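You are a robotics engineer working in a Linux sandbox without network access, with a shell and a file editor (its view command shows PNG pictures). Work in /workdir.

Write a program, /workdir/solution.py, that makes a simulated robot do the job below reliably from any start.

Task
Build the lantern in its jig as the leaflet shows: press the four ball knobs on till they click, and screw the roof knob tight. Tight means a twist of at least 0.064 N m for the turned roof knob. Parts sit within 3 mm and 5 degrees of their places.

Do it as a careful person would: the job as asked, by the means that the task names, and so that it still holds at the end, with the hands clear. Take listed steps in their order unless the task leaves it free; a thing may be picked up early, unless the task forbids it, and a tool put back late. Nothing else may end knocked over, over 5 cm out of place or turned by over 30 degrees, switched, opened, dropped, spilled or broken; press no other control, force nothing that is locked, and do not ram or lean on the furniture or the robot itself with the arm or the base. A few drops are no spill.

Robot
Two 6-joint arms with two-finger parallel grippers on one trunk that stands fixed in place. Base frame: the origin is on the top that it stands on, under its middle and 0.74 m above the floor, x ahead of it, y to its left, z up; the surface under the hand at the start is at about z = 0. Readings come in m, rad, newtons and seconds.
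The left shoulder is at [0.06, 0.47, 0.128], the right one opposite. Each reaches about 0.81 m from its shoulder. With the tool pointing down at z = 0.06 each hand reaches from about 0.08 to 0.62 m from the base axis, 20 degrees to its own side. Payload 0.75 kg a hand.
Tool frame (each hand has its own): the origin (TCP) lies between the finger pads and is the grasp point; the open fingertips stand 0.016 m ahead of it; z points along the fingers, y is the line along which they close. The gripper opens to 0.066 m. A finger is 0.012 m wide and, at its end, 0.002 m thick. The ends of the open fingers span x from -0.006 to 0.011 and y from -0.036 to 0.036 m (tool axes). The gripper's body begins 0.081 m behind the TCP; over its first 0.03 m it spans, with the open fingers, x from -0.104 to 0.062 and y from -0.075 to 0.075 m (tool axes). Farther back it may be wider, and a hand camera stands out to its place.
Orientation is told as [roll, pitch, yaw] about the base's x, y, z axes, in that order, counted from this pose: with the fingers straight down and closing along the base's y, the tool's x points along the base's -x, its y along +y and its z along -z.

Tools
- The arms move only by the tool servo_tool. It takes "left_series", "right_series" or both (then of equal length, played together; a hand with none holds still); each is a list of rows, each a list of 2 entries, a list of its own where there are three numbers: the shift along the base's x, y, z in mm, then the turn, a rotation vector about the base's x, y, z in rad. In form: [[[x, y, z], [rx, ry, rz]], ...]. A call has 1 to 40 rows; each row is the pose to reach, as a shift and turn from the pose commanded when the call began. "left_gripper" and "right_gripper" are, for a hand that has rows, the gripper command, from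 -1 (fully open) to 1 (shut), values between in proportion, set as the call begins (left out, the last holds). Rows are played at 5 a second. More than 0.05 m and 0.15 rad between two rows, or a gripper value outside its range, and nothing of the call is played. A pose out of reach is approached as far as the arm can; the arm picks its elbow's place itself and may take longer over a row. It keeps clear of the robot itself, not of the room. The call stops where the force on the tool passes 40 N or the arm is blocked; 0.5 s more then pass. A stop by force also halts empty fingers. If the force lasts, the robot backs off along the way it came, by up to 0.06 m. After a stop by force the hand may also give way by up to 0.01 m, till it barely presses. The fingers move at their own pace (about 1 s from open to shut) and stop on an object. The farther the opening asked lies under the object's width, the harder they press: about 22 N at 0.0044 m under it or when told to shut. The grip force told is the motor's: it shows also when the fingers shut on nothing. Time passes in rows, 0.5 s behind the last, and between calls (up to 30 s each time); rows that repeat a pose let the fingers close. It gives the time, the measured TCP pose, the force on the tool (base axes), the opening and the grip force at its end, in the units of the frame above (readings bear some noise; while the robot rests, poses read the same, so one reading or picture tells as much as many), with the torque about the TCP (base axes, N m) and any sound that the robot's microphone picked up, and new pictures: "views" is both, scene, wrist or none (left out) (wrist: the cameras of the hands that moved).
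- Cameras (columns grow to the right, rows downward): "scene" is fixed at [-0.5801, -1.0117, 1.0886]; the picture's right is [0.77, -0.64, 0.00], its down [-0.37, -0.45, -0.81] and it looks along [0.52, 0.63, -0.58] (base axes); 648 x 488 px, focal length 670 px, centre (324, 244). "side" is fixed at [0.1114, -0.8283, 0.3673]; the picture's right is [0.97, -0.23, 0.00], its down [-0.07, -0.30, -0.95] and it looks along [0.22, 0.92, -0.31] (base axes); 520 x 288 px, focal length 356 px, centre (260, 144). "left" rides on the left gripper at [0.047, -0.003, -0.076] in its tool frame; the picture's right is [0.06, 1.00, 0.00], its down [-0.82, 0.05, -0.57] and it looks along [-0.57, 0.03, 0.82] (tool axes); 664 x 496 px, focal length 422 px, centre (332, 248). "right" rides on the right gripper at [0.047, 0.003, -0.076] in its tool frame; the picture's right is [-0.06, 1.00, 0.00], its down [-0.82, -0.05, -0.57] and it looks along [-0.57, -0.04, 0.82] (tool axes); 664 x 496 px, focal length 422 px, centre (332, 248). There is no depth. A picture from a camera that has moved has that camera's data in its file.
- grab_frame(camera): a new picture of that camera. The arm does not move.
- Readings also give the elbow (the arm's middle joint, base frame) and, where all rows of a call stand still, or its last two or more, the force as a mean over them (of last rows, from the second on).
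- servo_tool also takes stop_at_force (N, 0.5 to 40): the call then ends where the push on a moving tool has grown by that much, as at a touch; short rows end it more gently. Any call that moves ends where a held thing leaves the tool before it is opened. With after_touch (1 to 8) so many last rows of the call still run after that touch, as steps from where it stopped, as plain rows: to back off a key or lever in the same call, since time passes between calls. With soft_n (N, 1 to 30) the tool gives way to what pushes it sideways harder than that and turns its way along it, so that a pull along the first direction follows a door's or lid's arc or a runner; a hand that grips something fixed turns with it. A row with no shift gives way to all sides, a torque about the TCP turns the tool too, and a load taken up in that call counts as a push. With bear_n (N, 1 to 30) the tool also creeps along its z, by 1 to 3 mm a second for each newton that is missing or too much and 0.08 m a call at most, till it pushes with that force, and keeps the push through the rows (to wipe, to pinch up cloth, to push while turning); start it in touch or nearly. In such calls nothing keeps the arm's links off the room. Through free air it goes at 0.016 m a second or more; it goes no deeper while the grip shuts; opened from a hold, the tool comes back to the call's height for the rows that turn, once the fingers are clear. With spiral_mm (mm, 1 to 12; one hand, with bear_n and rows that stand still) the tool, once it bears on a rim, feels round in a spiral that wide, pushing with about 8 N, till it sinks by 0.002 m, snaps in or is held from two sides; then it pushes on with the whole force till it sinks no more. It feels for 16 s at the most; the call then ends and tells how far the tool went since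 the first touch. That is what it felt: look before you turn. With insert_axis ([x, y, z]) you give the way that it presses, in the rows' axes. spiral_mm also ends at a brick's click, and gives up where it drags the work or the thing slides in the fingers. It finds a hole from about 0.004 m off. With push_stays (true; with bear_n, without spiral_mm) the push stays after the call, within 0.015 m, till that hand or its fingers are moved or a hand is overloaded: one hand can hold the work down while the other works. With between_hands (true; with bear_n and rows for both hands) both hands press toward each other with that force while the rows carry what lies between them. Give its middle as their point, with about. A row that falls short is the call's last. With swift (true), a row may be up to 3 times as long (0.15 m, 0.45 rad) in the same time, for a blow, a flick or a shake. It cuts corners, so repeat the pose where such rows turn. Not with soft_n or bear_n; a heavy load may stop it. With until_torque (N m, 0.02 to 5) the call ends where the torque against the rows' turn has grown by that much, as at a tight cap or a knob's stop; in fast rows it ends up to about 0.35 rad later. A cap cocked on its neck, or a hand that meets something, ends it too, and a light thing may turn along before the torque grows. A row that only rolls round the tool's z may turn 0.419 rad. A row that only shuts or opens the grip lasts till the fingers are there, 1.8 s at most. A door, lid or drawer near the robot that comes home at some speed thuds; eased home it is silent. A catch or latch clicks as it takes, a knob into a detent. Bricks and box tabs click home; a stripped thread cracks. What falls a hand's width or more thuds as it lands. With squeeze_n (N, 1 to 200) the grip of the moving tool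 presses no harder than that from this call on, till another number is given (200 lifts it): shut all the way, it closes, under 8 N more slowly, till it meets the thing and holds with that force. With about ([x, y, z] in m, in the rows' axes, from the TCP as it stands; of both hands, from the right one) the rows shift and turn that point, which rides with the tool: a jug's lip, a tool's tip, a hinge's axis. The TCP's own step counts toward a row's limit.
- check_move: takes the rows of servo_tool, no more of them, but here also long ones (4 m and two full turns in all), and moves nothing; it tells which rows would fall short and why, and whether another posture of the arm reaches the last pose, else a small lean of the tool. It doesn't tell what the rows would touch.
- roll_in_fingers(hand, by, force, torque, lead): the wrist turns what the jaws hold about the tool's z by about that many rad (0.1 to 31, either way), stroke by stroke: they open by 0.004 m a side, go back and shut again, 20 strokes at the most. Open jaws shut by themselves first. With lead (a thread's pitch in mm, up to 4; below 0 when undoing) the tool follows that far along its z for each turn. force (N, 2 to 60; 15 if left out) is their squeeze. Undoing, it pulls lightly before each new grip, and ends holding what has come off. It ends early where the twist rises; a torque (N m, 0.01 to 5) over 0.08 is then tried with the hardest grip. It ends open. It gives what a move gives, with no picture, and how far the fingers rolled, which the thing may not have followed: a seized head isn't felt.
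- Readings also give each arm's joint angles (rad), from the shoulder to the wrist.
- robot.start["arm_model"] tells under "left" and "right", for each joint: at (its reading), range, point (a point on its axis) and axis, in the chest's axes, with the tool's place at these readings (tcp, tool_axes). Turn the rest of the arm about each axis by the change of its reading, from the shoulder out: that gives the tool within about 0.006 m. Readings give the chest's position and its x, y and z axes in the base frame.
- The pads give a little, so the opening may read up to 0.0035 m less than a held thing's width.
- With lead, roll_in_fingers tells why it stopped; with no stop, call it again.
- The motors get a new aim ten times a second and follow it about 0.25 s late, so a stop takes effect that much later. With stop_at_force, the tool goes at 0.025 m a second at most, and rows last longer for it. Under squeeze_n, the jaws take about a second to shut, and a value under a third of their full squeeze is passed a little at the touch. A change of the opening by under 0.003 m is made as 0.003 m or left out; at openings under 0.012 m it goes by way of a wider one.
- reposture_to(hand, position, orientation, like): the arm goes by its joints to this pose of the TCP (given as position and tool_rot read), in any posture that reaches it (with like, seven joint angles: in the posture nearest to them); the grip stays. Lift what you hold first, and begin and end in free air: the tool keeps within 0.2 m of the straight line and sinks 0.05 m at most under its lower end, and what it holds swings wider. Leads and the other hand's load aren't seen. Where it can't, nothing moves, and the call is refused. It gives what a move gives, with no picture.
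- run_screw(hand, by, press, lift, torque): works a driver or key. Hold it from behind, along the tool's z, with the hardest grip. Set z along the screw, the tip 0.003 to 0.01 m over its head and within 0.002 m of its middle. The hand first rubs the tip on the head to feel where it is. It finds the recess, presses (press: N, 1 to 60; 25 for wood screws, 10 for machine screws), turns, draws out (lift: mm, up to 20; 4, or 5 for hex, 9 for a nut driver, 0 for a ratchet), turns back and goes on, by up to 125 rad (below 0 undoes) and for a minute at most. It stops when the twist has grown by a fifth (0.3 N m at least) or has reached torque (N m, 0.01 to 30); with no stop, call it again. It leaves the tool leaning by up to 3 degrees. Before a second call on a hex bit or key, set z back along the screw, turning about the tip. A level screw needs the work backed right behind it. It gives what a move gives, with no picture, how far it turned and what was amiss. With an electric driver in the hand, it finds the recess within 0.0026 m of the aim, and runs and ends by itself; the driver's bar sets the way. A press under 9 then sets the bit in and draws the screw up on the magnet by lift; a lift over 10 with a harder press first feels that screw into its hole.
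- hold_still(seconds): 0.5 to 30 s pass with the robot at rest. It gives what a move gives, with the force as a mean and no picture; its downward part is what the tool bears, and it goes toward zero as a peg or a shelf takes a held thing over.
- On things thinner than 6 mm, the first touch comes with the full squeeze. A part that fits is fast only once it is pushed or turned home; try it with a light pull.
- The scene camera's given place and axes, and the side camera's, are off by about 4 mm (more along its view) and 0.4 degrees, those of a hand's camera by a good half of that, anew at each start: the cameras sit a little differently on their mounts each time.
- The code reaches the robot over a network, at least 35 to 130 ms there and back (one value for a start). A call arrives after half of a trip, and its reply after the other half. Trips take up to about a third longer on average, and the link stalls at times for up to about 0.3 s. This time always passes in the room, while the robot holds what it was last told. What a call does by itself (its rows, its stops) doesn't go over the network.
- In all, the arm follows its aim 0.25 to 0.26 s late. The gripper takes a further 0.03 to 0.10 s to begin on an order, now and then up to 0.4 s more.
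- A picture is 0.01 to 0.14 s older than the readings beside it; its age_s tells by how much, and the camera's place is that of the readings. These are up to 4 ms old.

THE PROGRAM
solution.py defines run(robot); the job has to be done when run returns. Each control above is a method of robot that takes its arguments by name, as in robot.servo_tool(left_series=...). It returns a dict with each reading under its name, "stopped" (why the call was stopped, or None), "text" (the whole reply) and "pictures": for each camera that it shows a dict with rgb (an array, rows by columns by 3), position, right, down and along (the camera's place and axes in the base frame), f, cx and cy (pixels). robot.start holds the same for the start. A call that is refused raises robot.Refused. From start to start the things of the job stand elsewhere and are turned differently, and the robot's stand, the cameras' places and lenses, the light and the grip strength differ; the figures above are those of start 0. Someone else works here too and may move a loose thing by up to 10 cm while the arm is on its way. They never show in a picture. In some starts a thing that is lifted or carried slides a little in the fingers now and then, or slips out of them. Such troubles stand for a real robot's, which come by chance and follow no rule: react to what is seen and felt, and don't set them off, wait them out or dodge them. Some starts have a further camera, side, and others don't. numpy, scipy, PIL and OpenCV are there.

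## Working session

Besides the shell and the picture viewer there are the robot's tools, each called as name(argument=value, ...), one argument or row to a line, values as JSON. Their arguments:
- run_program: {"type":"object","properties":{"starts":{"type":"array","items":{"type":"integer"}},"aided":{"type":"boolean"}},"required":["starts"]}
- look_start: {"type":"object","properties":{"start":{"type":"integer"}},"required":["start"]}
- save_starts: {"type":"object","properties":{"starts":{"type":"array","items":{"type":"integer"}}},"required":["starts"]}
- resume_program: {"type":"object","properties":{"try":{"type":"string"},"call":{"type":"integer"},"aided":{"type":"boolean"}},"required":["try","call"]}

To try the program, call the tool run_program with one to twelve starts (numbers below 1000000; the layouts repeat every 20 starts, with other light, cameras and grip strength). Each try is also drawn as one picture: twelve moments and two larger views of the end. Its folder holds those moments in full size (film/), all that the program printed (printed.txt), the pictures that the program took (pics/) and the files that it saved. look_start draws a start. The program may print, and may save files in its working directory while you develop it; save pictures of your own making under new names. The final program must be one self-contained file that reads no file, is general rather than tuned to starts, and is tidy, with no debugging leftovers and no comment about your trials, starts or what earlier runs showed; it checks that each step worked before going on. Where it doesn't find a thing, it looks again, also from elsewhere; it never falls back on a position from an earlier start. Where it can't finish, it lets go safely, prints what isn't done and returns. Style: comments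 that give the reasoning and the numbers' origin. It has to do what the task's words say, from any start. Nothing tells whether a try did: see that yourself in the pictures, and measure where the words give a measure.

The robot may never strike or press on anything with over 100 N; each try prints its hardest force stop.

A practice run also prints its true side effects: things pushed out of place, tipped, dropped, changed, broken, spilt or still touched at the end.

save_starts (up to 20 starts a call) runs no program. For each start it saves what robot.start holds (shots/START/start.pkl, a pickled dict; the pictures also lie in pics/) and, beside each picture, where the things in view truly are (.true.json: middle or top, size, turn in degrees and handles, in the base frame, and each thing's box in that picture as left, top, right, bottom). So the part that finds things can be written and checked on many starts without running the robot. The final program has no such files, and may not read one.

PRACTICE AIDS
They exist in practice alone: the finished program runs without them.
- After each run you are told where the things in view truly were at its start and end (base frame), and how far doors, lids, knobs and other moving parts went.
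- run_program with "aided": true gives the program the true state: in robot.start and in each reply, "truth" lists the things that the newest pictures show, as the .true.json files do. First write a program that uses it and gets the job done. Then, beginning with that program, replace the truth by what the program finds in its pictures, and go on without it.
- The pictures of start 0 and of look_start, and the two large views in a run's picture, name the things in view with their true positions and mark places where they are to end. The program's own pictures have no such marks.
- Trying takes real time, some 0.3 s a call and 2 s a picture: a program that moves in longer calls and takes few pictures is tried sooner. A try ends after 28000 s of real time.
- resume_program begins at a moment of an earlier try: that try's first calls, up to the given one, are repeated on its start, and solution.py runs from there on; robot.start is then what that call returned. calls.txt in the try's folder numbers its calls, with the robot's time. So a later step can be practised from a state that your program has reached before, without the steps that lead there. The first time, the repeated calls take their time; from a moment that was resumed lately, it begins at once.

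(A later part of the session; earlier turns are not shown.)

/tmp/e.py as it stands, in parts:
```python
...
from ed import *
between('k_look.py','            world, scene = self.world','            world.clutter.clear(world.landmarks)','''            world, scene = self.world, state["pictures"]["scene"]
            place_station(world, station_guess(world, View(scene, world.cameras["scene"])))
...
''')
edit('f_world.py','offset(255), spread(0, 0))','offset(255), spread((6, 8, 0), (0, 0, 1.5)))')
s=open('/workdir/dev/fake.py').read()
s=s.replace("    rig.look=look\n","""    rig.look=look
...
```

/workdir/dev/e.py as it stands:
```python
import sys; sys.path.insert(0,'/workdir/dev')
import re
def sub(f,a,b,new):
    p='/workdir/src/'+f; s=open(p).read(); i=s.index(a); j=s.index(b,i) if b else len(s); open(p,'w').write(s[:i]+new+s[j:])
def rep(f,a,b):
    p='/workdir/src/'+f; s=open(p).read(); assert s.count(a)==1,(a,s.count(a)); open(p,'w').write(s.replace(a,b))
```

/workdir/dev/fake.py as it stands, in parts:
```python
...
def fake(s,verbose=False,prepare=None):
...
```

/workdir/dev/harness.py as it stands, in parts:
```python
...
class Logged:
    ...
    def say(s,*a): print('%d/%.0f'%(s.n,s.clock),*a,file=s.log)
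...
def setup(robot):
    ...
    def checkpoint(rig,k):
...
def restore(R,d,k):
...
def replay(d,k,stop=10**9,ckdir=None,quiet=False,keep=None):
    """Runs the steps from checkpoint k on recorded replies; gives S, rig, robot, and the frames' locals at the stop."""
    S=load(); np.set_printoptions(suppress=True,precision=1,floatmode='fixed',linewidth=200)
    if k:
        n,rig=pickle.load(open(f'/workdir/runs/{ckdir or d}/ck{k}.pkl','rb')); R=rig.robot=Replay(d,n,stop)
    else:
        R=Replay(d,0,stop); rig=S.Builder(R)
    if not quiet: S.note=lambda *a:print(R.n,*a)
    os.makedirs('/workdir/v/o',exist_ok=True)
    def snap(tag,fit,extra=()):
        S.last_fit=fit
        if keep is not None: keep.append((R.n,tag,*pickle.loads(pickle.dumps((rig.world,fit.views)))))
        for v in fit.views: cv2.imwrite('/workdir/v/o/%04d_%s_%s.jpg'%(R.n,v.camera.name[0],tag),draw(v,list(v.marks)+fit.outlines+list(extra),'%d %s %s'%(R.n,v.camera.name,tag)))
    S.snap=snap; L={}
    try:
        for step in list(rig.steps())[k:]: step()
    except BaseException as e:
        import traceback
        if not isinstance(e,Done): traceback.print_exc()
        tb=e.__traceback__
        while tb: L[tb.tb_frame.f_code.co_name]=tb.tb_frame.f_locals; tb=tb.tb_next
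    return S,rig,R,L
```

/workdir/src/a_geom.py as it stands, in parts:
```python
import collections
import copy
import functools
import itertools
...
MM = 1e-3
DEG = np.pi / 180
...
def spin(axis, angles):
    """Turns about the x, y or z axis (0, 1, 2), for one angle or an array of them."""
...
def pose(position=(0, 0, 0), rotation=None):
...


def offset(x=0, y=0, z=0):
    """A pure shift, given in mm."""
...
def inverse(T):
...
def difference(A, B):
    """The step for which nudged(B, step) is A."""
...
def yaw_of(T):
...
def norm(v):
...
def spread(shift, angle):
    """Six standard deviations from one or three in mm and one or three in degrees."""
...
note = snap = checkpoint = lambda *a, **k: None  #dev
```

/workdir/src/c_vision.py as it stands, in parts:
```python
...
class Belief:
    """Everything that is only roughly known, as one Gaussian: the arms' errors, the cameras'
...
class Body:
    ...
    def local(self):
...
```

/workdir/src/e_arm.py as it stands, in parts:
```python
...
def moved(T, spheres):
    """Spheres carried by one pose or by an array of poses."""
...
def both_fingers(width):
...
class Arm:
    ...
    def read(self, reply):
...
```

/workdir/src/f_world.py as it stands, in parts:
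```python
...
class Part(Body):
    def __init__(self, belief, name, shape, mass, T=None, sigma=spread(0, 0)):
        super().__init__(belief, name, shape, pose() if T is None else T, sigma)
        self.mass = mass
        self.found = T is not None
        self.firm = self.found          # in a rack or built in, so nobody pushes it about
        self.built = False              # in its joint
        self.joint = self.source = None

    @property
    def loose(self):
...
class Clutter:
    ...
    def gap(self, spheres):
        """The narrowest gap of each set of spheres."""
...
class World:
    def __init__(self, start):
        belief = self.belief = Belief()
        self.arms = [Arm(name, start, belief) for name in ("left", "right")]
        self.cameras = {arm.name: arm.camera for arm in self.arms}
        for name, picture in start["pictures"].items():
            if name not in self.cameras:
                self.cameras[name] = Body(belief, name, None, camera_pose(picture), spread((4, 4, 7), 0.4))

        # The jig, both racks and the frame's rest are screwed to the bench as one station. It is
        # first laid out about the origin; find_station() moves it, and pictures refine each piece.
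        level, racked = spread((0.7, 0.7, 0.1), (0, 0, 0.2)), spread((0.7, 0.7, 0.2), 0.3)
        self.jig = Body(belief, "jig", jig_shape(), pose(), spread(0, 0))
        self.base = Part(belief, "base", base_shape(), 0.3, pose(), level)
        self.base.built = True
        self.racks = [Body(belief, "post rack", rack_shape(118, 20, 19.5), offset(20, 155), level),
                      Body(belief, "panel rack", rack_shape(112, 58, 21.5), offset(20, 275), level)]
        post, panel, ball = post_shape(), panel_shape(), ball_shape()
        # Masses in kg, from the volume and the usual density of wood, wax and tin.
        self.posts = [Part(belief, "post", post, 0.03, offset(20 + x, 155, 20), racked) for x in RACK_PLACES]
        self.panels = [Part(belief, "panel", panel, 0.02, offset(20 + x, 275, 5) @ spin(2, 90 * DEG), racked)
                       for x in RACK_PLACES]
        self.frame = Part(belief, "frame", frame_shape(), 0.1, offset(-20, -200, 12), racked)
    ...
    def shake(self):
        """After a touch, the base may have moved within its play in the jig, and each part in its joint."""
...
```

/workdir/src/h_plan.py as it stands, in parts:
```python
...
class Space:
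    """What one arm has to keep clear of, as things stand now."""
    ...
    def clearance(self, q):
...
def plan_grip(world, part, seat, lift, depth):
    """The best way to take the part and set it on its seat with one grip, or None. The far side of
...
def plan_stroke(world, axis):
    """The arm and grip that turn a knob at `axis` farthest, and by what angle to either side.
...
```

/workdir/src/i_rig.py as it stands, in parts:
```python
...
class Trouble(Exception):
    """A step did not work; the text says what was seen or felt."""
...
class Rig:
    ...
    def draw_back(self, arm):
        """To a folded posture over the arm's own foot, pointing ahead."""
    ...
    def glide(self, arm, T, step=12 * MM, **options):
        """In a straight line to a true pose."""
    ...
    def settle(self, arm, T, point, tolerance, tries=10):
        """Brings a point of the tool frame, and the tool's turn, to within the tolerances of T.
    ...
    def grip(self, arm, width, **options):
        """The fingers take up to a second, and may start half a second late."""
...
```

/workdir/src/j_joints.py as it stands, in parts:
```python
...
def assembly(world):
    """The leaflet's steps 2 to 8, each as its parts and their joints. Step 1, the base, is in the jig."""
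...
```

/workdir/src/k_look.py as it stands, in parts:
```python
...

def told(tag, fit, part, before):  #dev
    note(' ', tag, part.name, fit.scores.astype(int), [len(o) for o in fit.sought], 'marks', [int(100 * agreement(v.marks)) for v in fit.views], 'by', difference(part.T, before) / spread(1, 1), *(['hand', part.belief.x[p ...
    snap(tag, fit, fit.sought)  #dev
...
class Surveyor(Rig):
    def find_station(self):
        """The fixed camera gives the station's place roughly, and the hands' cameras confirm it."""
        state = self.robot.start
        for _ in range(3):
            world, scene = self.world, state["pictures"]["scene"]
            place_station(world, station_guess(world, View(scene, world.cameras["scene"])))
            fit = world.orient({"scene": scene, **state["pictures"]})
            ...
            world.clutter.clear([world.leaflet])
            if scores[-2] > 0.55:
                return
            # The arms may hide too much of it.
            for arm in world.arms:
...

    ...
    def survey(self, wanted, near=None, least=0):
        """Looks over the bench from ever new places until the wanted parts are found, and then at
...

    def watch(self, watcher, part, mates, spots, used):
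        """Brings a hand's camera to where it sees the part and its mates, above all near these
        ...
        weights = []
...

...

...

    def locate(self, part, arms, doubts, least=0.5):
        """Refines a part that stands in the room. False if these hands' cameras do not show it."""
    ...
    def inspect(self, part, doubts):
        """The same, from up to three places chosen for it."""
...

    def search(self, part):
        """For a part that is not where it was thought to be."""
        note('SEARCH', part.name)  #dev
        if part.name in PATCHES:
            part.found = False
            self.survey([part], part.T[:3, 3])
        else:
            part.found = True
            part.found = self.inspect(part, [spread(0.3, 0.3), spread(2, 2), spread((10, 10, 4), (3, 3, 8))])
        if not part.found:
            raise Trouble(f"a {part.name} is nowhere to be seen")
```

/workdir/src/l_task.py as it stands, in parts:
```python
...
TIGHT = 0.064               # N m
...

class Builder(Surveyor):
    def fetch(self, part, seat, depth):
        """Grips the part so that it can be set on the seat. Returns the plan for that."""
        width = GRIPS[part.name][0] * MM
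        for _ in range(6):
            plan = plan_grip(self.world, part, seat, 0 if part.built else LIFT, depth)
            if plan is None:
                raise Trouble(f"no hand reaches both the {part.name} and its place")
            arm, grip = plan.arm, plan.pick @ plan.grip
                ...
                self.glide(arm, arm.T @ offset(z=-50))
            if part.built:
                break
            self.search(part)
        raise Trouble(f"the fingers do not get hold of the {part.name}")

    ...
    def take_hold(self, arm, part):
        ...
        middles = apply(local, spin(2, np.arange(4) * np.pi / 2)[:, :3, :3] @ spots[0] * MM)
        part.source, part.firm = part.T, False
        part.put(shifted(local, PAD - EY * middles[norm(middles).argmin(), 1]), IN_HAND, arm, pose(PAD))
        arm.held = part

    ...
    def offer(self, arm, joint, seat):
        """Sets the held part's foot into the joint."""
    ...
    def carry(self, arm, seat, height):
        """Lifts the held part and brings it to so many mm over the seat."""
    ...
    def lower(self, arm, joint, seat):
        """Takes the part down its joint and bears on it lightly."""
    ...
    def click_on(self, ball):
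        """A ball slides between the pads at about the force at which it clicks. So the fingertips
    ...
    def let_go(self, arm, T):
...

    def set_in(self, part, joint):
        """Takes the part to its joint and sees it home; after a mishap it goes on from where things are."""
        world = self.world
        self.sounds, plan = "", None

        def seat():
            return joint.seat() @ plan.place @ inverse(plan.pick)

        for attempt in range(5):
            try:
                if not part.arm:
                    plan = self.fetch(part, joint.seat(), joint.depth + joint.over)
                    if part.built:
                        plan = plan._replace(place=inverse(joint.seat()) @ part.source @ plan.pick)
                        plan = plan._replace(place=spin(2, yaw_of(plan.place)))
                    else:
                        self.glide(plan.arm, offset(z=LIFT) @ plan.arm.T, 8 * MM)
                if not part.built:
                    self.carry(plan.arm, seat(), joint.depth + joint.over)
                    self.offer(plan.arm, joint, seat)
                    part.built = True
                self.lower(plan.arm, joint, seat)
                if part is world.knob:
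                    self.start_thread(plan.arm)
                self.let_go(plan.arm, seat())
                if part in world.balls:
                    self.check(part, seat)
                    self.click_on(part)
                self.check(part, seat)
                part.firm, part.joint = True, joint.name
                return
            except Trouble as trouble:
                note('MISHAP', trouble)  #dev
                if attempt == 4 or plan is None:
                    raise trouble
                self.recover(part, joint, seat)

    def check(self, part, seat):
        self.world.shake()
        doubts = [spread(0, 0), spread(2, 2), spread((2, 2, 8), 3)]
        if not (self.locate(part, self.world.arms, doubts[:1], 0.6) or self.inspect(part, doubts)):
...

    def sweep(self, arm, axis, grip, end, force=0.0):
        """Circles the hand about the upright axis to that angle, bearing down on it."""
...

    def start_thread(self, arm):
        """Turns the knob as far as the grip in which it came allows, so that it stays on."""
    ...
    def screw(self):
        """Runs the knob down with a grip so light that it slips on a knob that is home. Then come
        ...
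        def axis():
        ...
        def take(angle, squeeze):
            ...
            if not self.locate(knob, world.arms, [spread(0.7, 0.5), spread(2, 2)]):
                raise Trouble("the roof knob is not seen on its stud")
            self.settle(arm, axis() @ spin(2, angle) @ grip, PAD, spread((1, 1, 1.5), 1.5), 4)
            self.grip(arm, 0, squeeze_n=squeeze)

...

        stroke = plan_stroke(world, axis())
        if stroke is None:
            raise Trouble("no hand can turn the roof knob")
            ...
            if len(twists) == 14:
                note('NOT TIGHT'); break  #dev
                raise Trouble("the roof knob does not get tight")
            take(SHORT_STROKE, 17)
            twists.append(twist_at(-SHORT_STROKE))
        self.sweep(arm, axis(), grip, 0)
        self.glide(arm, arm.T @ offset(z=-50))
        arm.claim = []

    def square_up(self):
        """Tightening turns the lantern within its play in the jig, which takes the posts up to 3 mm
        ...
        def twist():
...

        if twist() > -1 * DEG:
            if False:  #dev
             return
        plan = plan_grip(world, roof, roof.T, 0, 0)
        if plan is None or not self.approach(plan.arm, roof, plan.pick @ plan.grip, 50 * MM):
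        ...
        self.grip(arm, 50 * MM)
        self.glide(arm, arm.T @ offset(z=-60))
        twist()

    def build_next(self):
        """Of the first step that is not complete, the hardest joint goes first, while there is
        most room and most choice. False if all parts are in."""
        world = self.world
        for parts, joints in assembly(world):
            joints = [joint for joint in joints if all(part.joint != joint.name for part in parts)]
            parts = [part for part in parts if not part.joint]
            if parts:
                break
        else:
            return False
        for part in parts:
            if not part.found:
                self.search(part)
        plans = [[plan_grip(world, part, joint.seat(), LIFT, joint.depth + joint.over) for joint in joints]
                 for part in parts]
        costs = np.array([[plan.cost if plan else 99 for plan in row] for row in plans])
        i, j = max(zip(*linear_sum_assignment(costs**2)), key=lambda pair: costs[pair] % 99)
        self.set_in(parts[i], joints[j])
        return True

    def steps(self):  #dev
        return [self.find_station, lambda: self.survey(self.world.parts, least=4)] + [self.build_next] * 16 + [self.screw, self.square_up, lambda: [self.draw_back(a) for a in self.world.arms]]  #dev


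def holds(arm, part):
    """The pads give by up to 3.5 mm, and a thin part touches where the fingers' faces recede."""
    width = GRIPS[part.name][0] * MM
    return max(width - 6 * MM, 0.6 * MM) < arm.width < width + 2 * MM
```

```bash
cd /workdir; cp -r src bak/src019; rm -rf runs/016*; cat > /tmp/ed.py <<'EOF'
import sys; sys.path.insert(0,'/workdir/dev')
from e import *
rep('a_geom.py','import collections\n','import collections\nimport contextlib\n')
rep('f_world.py','''        self.built = False              # in its joint
        self.joint = self.source = None

''','''        self.joint = None               # name of the joint that it has entered
        self.source = None              # where it was picked up

    @property
    def built(self):
        return self.joint is not None

    @property
    def done(self):
        return self.built and self.firm

''')
rep('f_world.py','self.base.built = True','self.base.joint = "jig"')
sub('k_look.py','    def search(self, part):',None,'''    def search(self, part):
        """For a part that is not where it was thought to be."""
        note('SEARCH', part.name)  #dev
        if part.found and not part.loose and self.inspect(part, ASTRAY):
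            return
        part.found, part.firm, part.joint = False, False, None
        if part.name in PATCHES:
            self.survey([part], part.T[:3, 3])
        if not part.found:
            raise Trouble(f"a {part.name} is nowhere to be seen")
''')
rep('k_look.py','def told(','''# Ever wider doubts about a part in a rack or a joint.
ASTRAY = [spread(0.1, 0.1), spread(2, 2), spread((3, 3, 8), 4)]


def told(''')
f='l_task.py'
rep(f,'''            if part.built:
                break
            self.search(part)
''','''            self.search(part)
''')
rep(f,'''        part.source, part.firm = part.T, False
''','''        part.source, part.firm = part.source if part.built else part.T, False
''')
sub(f,'    def set_in(','    def sweep(','''    def set_in(self, part, joint):
        """Takes the part to its joint and sees it home; after a mishap it goes on from where things are."""
        world, turned = self.world, pose()

        def seat():
            return joint.seat() @ turned

        for _ in range(4):
            try:
                if not part.arm:
                    plan = self.fetch(part, joint.seat(), joint.depth + joint.over)
                    turned = plan.place @ inverse(plan.pick)
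                    if not part.built:
                        self.glide(part.arm, offset(z=LIFT) @ part.arm.T, 8 * MM)
                arm = part.arm
                if part.built:
                    turned = spin(2, yaw_of(inverse(joint.seat()) @ part.T))
                else:
                    self.carry(arm, seat(), joint.depth + joint.over)
                    self.sounds = ""
                    self.offer(arm, joint, seat)
                    part.joint = joint.name
                self.lower(arm, joint, seat)
                if part is world.knob:
                    self.start_thread(arm)
                self.let_go(arm, seat())
                if part in world.balls:
                    self.check(part, seat)
                    self.click_on(part)
                self.check(part, seat)
                part.firm = True
                return
            except Trouble as trouble:
                note('MISHAP', trouble)  #dev
                print(f"Setback with the {part.name}: {trouble}.")
                self.recover(part, joint, seat)
        raise Trouble(f"the {part.name} does not get into its place")

    def check(self, part, seat):
        self.world.shake()
        if not self.locate(part, self.world.arms, ASTRAY[:1], 0.6):
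            self.search(part)
        error = difference(part.T @ pose(part.shape.centre), seat() @ pose(part.shape.centre))
        note('PLACED', part.name, error / spread(1, 1))  #dev
        if norm(error[:3]) > 2.5 * MM or norm(error[3:]) > 4 * DEG:
            raise Trouble(f"it is {norm(error[:3]) / MM:.1f} mm and {norm(error[3:]) / DEG:.0f} degrees off its place")

    def recover(self, part, joint, seat):
        """Leaves the part either in the fingers and clear of its joint, or seen wherever it lies."""
        arm = part.arm
        if arm:
            self.grip(arm, 0)
        if arm and holds(arm, part):
            if not (part.built and self.clicked):
                rise = seat()[2, 3] / MM + joint.depth + joint.over - part.T[2, 3] / MM
                self.glide(arm, offset(z=max(rise, 0) if len(arm.claim) else LIFT) @ arm.T, 8 * MM)
                part.joint = None
        elif arm:
            over_joint = norm((part.T - seat())[:2, 3]) < 5 * MM
            part.joint = joint.name if over_joint else None
            self.let_go(arm, seat() if over_joint else part.source)
            self.draw_back(arm)
            self.search(part)
        self.world.shake()

''')
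rep(f,'''        for _ in range(6):
            plan = plan_grip(''','''        for _ in range(6):
            if not part.found:
                self.search(part)
            plan = plan_grip(''')
rep(f,'''                raise Trouble("the roof knob is not seen on its stud")
''','''                self.stand_down()
                self.search(knob)
                raise Trouble("the roof knob was lost from sight")
''')
rep(f,'''                note('NOT TIGHT'); break  #dev
''','')
rep(f,'''        self.sweep(arm, axis(), grip, 0)
        self.glide(arm, arm.T @ offset(z=-50))
''','''        self.tight = True
        self.sweep(arm, axis(), grip, 0)
        self.glide(arm, arm.T @ offset(z=-50))
''')
rep(f,'''        if twist() > -1 * DEG:
            if False:  #dev
             return
''','''        if abs(twist()) < 0.7 * DEG:
            return
''')
sub(f,'''        self.glide(arm, arm.T @ offset(z=-60))
        twist()''',None,'''        self.glide(arm, arm.T @ offset(z=-60))
        if abs(twist()) > 1.5 * DEG:
            raise Trouble("the lantern stands askew in its jig")

    def build_next(self):
        """Of the first step that is not complete, the hardest joint goes first, while there is
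        most room and most choice."""
        world = self.world
        parts, joints = next(step for step in assembly(world) if not all(part.done for part in step[0]))
        for part, joint in itertools.product(parts, joints):
            if part.joint == joint.name and not part.done:
                return self.set_in(part, joint)
        joints = [joint for joint in joints if all(part.joint != joint.name for part in parts)]
        parts = [part for part in parts if not part.built]
        for part in parts:
            if not part.found:
                self.search(part)
        plans = [[plan_grip(world, part, joint.seat(), LIFT, joint.depth + joint.over) for joint in joints]
                 for part in parts]
        costs = np.array([[plan.cost if plan else 99 for plan in row] for row in plans])
        i, j = max(zip(*linear_sum_assignment(costs**2)), key=lambda pair: costs[pair] % 99)
        return self.set_in(parts[i], joints[j])

    def build(self):
        """Goes on from wherever the job stands."""
        if not self.surveyed:
            self.find_station()
            self.survey(self.world.parts, least=4)
            self.surveyed = True
        while not all(part.done for part in self.world.parts):
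            checkpoint(self, sum(part.done for part in self.world.parts) + 1)  #dev
            self.build_next()
        checkpoint(self, 18 + self.tight)  #dev
        if not self.tight:
            self.screw()
        self.square_up()

    def put_back(self, arm):
        part = arm.held
        if not part.built:
            home = part.source @ inverse(part.local)
            self.carry(arm, part.source, LIFT)
            self.settle(arm, offset(z=20) @ home, part.local[:3, 3], spread(1, 1))
            self.glide(arm, home, 5 * MM)
        self.let_go(arm, part.T)

    def stand_down(self):
        """Empties both hands and draws them back. A part that cannot be put back is not dropped."""
        for arm in sorted(self.world.arms, key=lambda arm: arm.width):
            arm.claim = []
            with contextlib.suppress(Trouble):
                if arm.held:
                    self.put_back(arm)
                elif Space(self.world, arm).clearance(arm.q) < MARGIN:
                    self.grip(arm, min(arm.width + 14 * MM, OPEN), squeeze_n=200)
                    self.glide(arm, arm.T @ offset(z=-50))
        for arm in self.world.arms * 2:
            with contextlib.suppress(Trouble):
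                self.draw_back(arm)


def holds(arm, part):
    """The pads give by up to 3.5 mm, and a thin part touches where the fingers' faces recede."""
    width = GRIPS[part.name][0] * MM
    return max(width - 6 * MM, 0.6 * MM) < arm.width < width + 2 * MM


def run(robot):
    builder = Builder(robot)
    for _ in range(4):
        try:
            builder.build()
            print("The lantern is built, and its roof knob is tight.")
            note('DONE')  #dev
            return
        except Trouble as trouble:
            note('FAIL', trouble)  #dev
            print(f"Setback: {trouble}.")
        finally:
            builder.stand_down()
    missing = collections.Counter(part.name for part in builder.world.parts if not part.done)
    undone = [f"{count} x {name} not built in" for name, count in missing.items()]
    undone.append("lantern not set straight in its jig" if builder.tight else "roof knob not tightened")
    print(f"Not done: {', '.join(undone)}.")
''')
rep(f,'''class Builder(Surveyor):
''','''class Builder(Surveyor):
    surveyed = tight = False

''')
EOF
python3 /tmp/ed.py; cat > dev/stub.py <<'EOF'
import sys,traceback
sys.path[:0]=['/workdir/dev']
import harness
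def run(robot):
    S,R=harness.setup(robot); cfg=open('/workdir/dev/cfg').read().split()
    rig=harness.restore(R,cfg[1],int(cfg[0])) if int(cfg[0]) else S.Builder(R)
    if 'drops' in cfg:
        import drops; drops.install(S,rig,cfg)
    real=S.Builder
    def once(robot):
        S.Builder=real; return rig
    S.Builder=once
    try: S.run(R)
    except harness.Done: pass
    except Exception as e:
        R.say('FAIL CRASH',repr(e),[f.name+':%d'%f.lineno for f in traceback.extract_tb(e.__traceback__)][1:])
EOF
cp dev/stub.py solution.py; echo 0 > dev/cfg; sed -i 's/        for step in list(rig.steps())\[k:\]: step()/        rig.build()/' dev/harness.py; cat dev/fake.py
```

```text
"""Runs the program's planning on a perfect, blind robot."""
import sys; sys.path[:0]=['/workdir/dev']
import harness,pickle,numpy as np,time,traceback,types
from lib import BB,truth_of
def fake(s,verbose=False,prepare=None):
    S=harness.load(); st=pickle.load(open(f'/workdir/shots/{s}/start.pkl','rb'))
    class Robot:
        start=st; clock=0; n=0; pics=0
        class Refused(Exception): pass
        def grab_frame(s,**k): return {}
        def servo_tool(s,**k):
            r=dict(st,stopped=None,heard='snap'); s.n+=1
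            for a in W.arms:
                rows=k.get(a.name+'_series'); T=a.reading; w=a.width
                if rows:
                    X=np.array([[0]*6]+[x+y for x,y in rows]); assert len(rows)<=40
                    assert S.norm(np.diff(X[:,:3],axis=0)).max()<50
                    T=S.nudged(a.command,np.r_[X[-1,:3]*1e-3,X[-1,3:]]); n=len(rows)
                    if a.name+'_gripper' in k:
                        w=.033*(1-k[a.name+'_gripper'])
                        if w<1e-3: w=S.GRIPS[min((p for p in W.parts if p.found and p.name in S.GRIPS),key=lambda p:(S.norm(S.moved(p.T,p.shape.filling)[:,:3]-S.apply(a.T,S.PAD))).min()).name][0]*1e-3-5e-4
                r[a.name+'_position']=T[:3,3]; r[a.name+'_tool_rot']=S.Rotation.from_matrix(T[:3,:3]@S.DOWN.T).as_euler('xyz'); r[a.name+'_grip_width']=w
            s.clock+=.2*n+.6; return r
    R=Robot(); rig=S.Builder(R); W=rig.world; S.STIFFNESS=S.STIFFNESS*1e3
    for a in W.arms: a.sag*=0; a.command=a.reading; a.learn_lag=lambda s:None
    log=[]; S.note=lambda *a:(log.append(a),verbose and print('%d/%.0f'%(R.n,R.clock),*a)); S.told=lambda *a:None
    for b in W.landmarks+[W.leaflet]: b.pivot=S.offset(*BB[s])@b.pivot
    try: W.leaflet.pivot=pickle.load(open('/workdir/dev/leaflets.pkl','rb'))[s]
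    except Exception: W.leaflet.pivot=S.offset(50)@W.leaflet.pivot
    for n,xy in truth_of(s):
        p=next((p for p in W.parts if p.name==n and not p.found),None)
        if p: p.put(S.pose(np.r_[xy,0]),S.STANDING); p.found=True
    for i,p in enumerate(p for p in W.parts if not p.found): p.put(S.offset(BB[s][0]-150,BB[s][1]+60+45*i),S.STANDING); p.found=True
    def look(*arms): R.clock+=.8; R.n+=1; R.pics+=len(arms); return types.SimpleNamespace(seek=lambda *a,**k:True,views=[],add=lambda *a:[])
    rig.look=look
    C=W.clutter; y=C.cells[...,1]*1e3-BB[s][1]; C.levels[:]=np.where(C.cells[...,0]>.19,np.where(y<-530,9,np.where(y<-480,3,0)),0)
    if prepare: prepare(S,rig)
    t=time.time()
    try:
        for step in list(rig.steps())[2:]: step()
        out='ok'
    except Exception as e: out='FAIL %r %s'%(e,[f.name+':%d'%f.lineno for f in traceback.extract_tb(e.__traceback__)][1:])
    print(s,BB[s],'sim %.0f calls %d pics %d cpu %.0f'%(R.clock,R.n,R.pics,time.time()-t),' '.join(a[1][:3]+':'+a[2][0]+a[3].replace('lean ','').replace(' cost ','/') for a in log if a[0]=='FETCH'),[a[1:] for a in log if a[0] in('STROKES','MISHAP')][:3],out)
    return S,rig
if __name__=='__main__':
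    for s in sys.argv[1:]: fake(int(s.strip('v')),s.endswith('v'))
```

```bash
cd /workdir; cat > /tmp/ed.py <<'EOF'
import sys; sys.path.insert(0,'/workdir/dev')
from e import *
f='l_task.py'
rep(f,'''    surveyed = tight = False

''','')
rep(f,'''        self.tight = True
''','')
sub(f,'    def build(self):','    def put_back(','''    def assemble(self):
        while not all(part.done for part in self.world.parts):
            checkpoint(self, sum(part.done for part in self.world.parts) + 1)  #dev
            self.build_next()
        checkpoint(self, 18)  #dev

''')
sub(f,'    def stand_down(self):','def holds(','''    def stand_down(self):
        """Empties both hands and draws them back. A part that cannot be put back is not dropped."""
        world = self.world
        for arm in sorted(world.arms, key=lambda arm: arm.width):
            with contextlib.suppress(Trouble):
                if arm.held:
                    self.put_back(arm)
                elif Space(world).gap(moved(arm.T, both_fingers(arm.width))) < MARGIN:
                    self.grip(arm, min(arm.width + 14 * MM, OPEN), squeeze_n=200)
                    self.glide(arm, arm.T @ offset(z=-40))
            arm.claim = []
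        # Twice, as one may be in the other's way.
        for arm in world.arms * 2:
            with contextlib.suppress(Trouble):
                self.draw_back(arm)


''')
sub(f,'def run(robot):',None,'''def run(robot):
    builder = Builder(robot)
    steps = [builder.find_station, builder.find_parts, builder.assemble, builder.screw, builder.square_up]
    steps = steps[2 * builder.world.candle.found:]  #dev
    for _ in range(5):
        try:
            while steps:
                steps[0]()
                del steps[0]
            print("The lantern is built, and its roof knob is tight.")
            note('DONE')  #dev
            return
        except Trouble as trouble:
            note('FAIL', trouble)  #dev
            print(f"Setback: {trouble}.")
        finally:
            builder.stand_down()
    missing = collections.Counter(part.name for part in builder.world.parts if not part.done)
    undone = [f"{count} x {name} not built in" for name, count in missing.items()]
    undone.append("roof knob not tightened" if builder.screw in steps else "lantern not straight in its jig")
    print(f"Not done: {', '.join(undone)}.")
''')
rep(f,'''        stroke = plan_stroke(world, axis())
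''','''        self.assemble()                 # in case the knob has come off again
        stroke = plan_stroke(world, axis())
''')
rep('k_look.py','''        state = self.robot.start
''','''        state = self.world.start
''')
rep('f_world.py','''        belief = self.belief = Belief()
''','''        self.start = start
        belief = self.belief = Belief()
''')
rep('k_look.py','''    def watch(self, watcher''','''    def find_parts(self):
        self.survey(self.world.parts, least=4)

    def watch(self, watcher''')
rep('k_look.py','''            if scores[-2] > 0.55:
''','''            if scores[-2] > 0.55:
                world.start = None  #dev
''')
EOF
python3 /tmp/ed.py
python3 - <<'EOF'
p='/workdir/dev/fake.py'; s=open(p).read()
s=s.replace("for step in list(rig.steps())[2:]: step()","S.Builder=lambda r:rig; S.run(R)")
s=s.replace("r=dict(st,stopped=None,heard='snap')","r=dict(st,stopped=None,heard='snap',left_moment=[0,0,.1],right_moment=[0,0,.1])").replace("('STROKES','MISHAP')","('STROKES','MISHAP','FAIL')")
open(p,'w').write(s)
p='/workdir/dev/harness.py'; s=open(p).read()
s=s.replace("        rig.build()","        for step in [rig.find_station,rig.find_parts,rig.assemble,rig.screw,rig.square_up][min(k,2):]: step()")
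open(p,'w').write(s)
EOF
export OMP_NUM_THREADS=1 OPENBLAS_NUM_THREADS=1; (python3 dev/fake.py 0 3 4 5 > /tmp/f1 2>&1 &  python3 dev/fake.py 6 8 12 15 > /tmp/f2 2>&1; wait); cat /tmp/f1 /tmp/f2 | cut -c1-420
```

```text
The lantern is built, and its roof knob is tight.
0 (320, 10) sim 1644 calls 704 pics 268 cpu 55 can:l15/0.5 pos:r40/1.1 pos:l25/0.6 pos:l20/0.4 pos:l10/0.2 pan:l60/6.4 pan:l40/1.6 pan:l-30/1.2 pan:l-30/0.9 fra:r-20/0.6 bal:r40/1.8 bal:r30/1.3 bal:r-25/0.9 bal:r15/0.8 roo:r35/0.8 roo:l30/1.0 [('left', 'lean 35 reach 75')] ok
The lantern is built, and its roof knob is tight.
3 (320, 60) sim 1527 calls 622 pics 232 cpu 51 can:l10/0.2 pos:l-25/0.7 pos:l15/0.4 pos:l15/0.3 pos:l10/0.2 pan:l45/2.6 pan:l-35/1.1 pan:l-20/0.7 pan:l-25/0.6 fra:l25/0.8 bal:r30/1.2 bal:l25/1.2 bal:r20/0.9 bal:l5/0.5 roo:r-40/1.2 roo:l20/0.9 [('left', 'lean 0 reach 135')] ok
The lantern is built, and its roof knob is tight.
4 (320, -40) sim 1611 calls 678 pics 256 cpu 51 can:l20/0.5 pos:r35/0.8 pos:l-25/0.7 pos:r30/0.6 pos:l15/0.4 pan:r50/3.0 pan:l50/2.5 pan:l45/2.2 pan:l-35/1.3 fra:r-15/0.4 bal:r-30/1.4 bal:r-25/0.9 bal:r-20/0.8 bal:r10/0.5 roo:r25/0.6 roo:r25/1.0 [('right', 'lean 25 reach 87')] ok
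The lantern is built, and its roof knob is tight.
5 (270, -40) sim 1577 calls 630 pics 232 cpu 51 can:r-10/0.2 pos:r30/0.6 pos:r25/0.5 pos:l20/0.4 pos:l15/0.3 pan:r50/2.4 pan:l40/1.9 pan:l40/1.8 pan:l-30/1.2 fra:r10/0.4 bal:r-30/1.2 bal:r20/0.8 bal:r-15/0.7 bal:r5/0.5 roo:r20/0.4 roo:r20/0.8 [('right', 'lean 5 reach 135')] ok
The lantern is built, and its roof knob is tight.
6 (270, 110) sim 1565 calls 622 pics 232 cpu 62 can:l-5/0.1 pos:l15/0.3 pos:l10/0.2 pos:l5/0.2 pos:l5/0.1 pan:l-30/1.1 pan:l-20/0.6 pan:l-15/0.5 pan:l15/0.4 fra:l15/0.3 bal:r35/1.4 bal:r25/1.1 bal:l-20/0.9 bal:l20/0.9 roo:r-45/1.5 roo:l-15/0.7 [('left', 'lean 10 reach 135')] ok
The lantern is built, and its roof knob is tight.
8 (320, -40) sim 1621 calls 684 pics 256 cpu 51 can:r30/0.8 pos:r35/0.8 pos:l-25/0.7 pos:r30/0.6 pos:l15/0.4 pan:r50/3.0 pan:l50/2.5 pan:l45/2.2 pan:l-35/1.3 fra:r-15/0.4 bal:r30/1.3 bal:r-25/0.9 bal:r15/0.7 bal:r10/0.5 roo:r25/0.6 roo:r25/0.9 [('right', 'lean 25 reach 87')] ok
The lantern is built, and its roof knob is tight.
12 (270, 110) sim 1546 calls 614 pics 232 cpu 53 can:l-5/0.1 pos:l15/0.3 pos:l10/0.2 pos:l5/0.2 pos:l5/0.1 pan:l-30/1.1 pan:l-20/0.6 pan:l-15/0.5 pan:l15/0.4 fra:l15/0.3 bal:r-35/1.4 bal:r25/1.1 bal:l10/0.6 bal:l-5/0.5 roo:r-45/1.7 roo:l15/0.6 [('left', 'lean 10 reach 135')] ok
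The lantern is built, and its roof knob is tight.
15 (320, 60) sim 1535 calls 616 pics 232 cpu 49 can:r25/0.8 pos:l-25/0.7 pos:l15/0.4 pos:l15/0.3 pos:l10/0.2 pan:l45/2.6 pan:l-35/1.1 pan:l-20/0.7 pan:l-25/0.6 fra:l25/0.8 bal:r40/1.8 bal:r-30/1.2 bal:r-20/1.0 bal:l-15/0.7 roo:r-40/1.2 roo:l25/0.9 [('left', 'lean 0 reach 135')] ok
```

```bash
cd /workdir; cat dev/cfg; cmp dev/stub.py solution.py && echo same; pgrep -af python | head
```

```text
0
same
```

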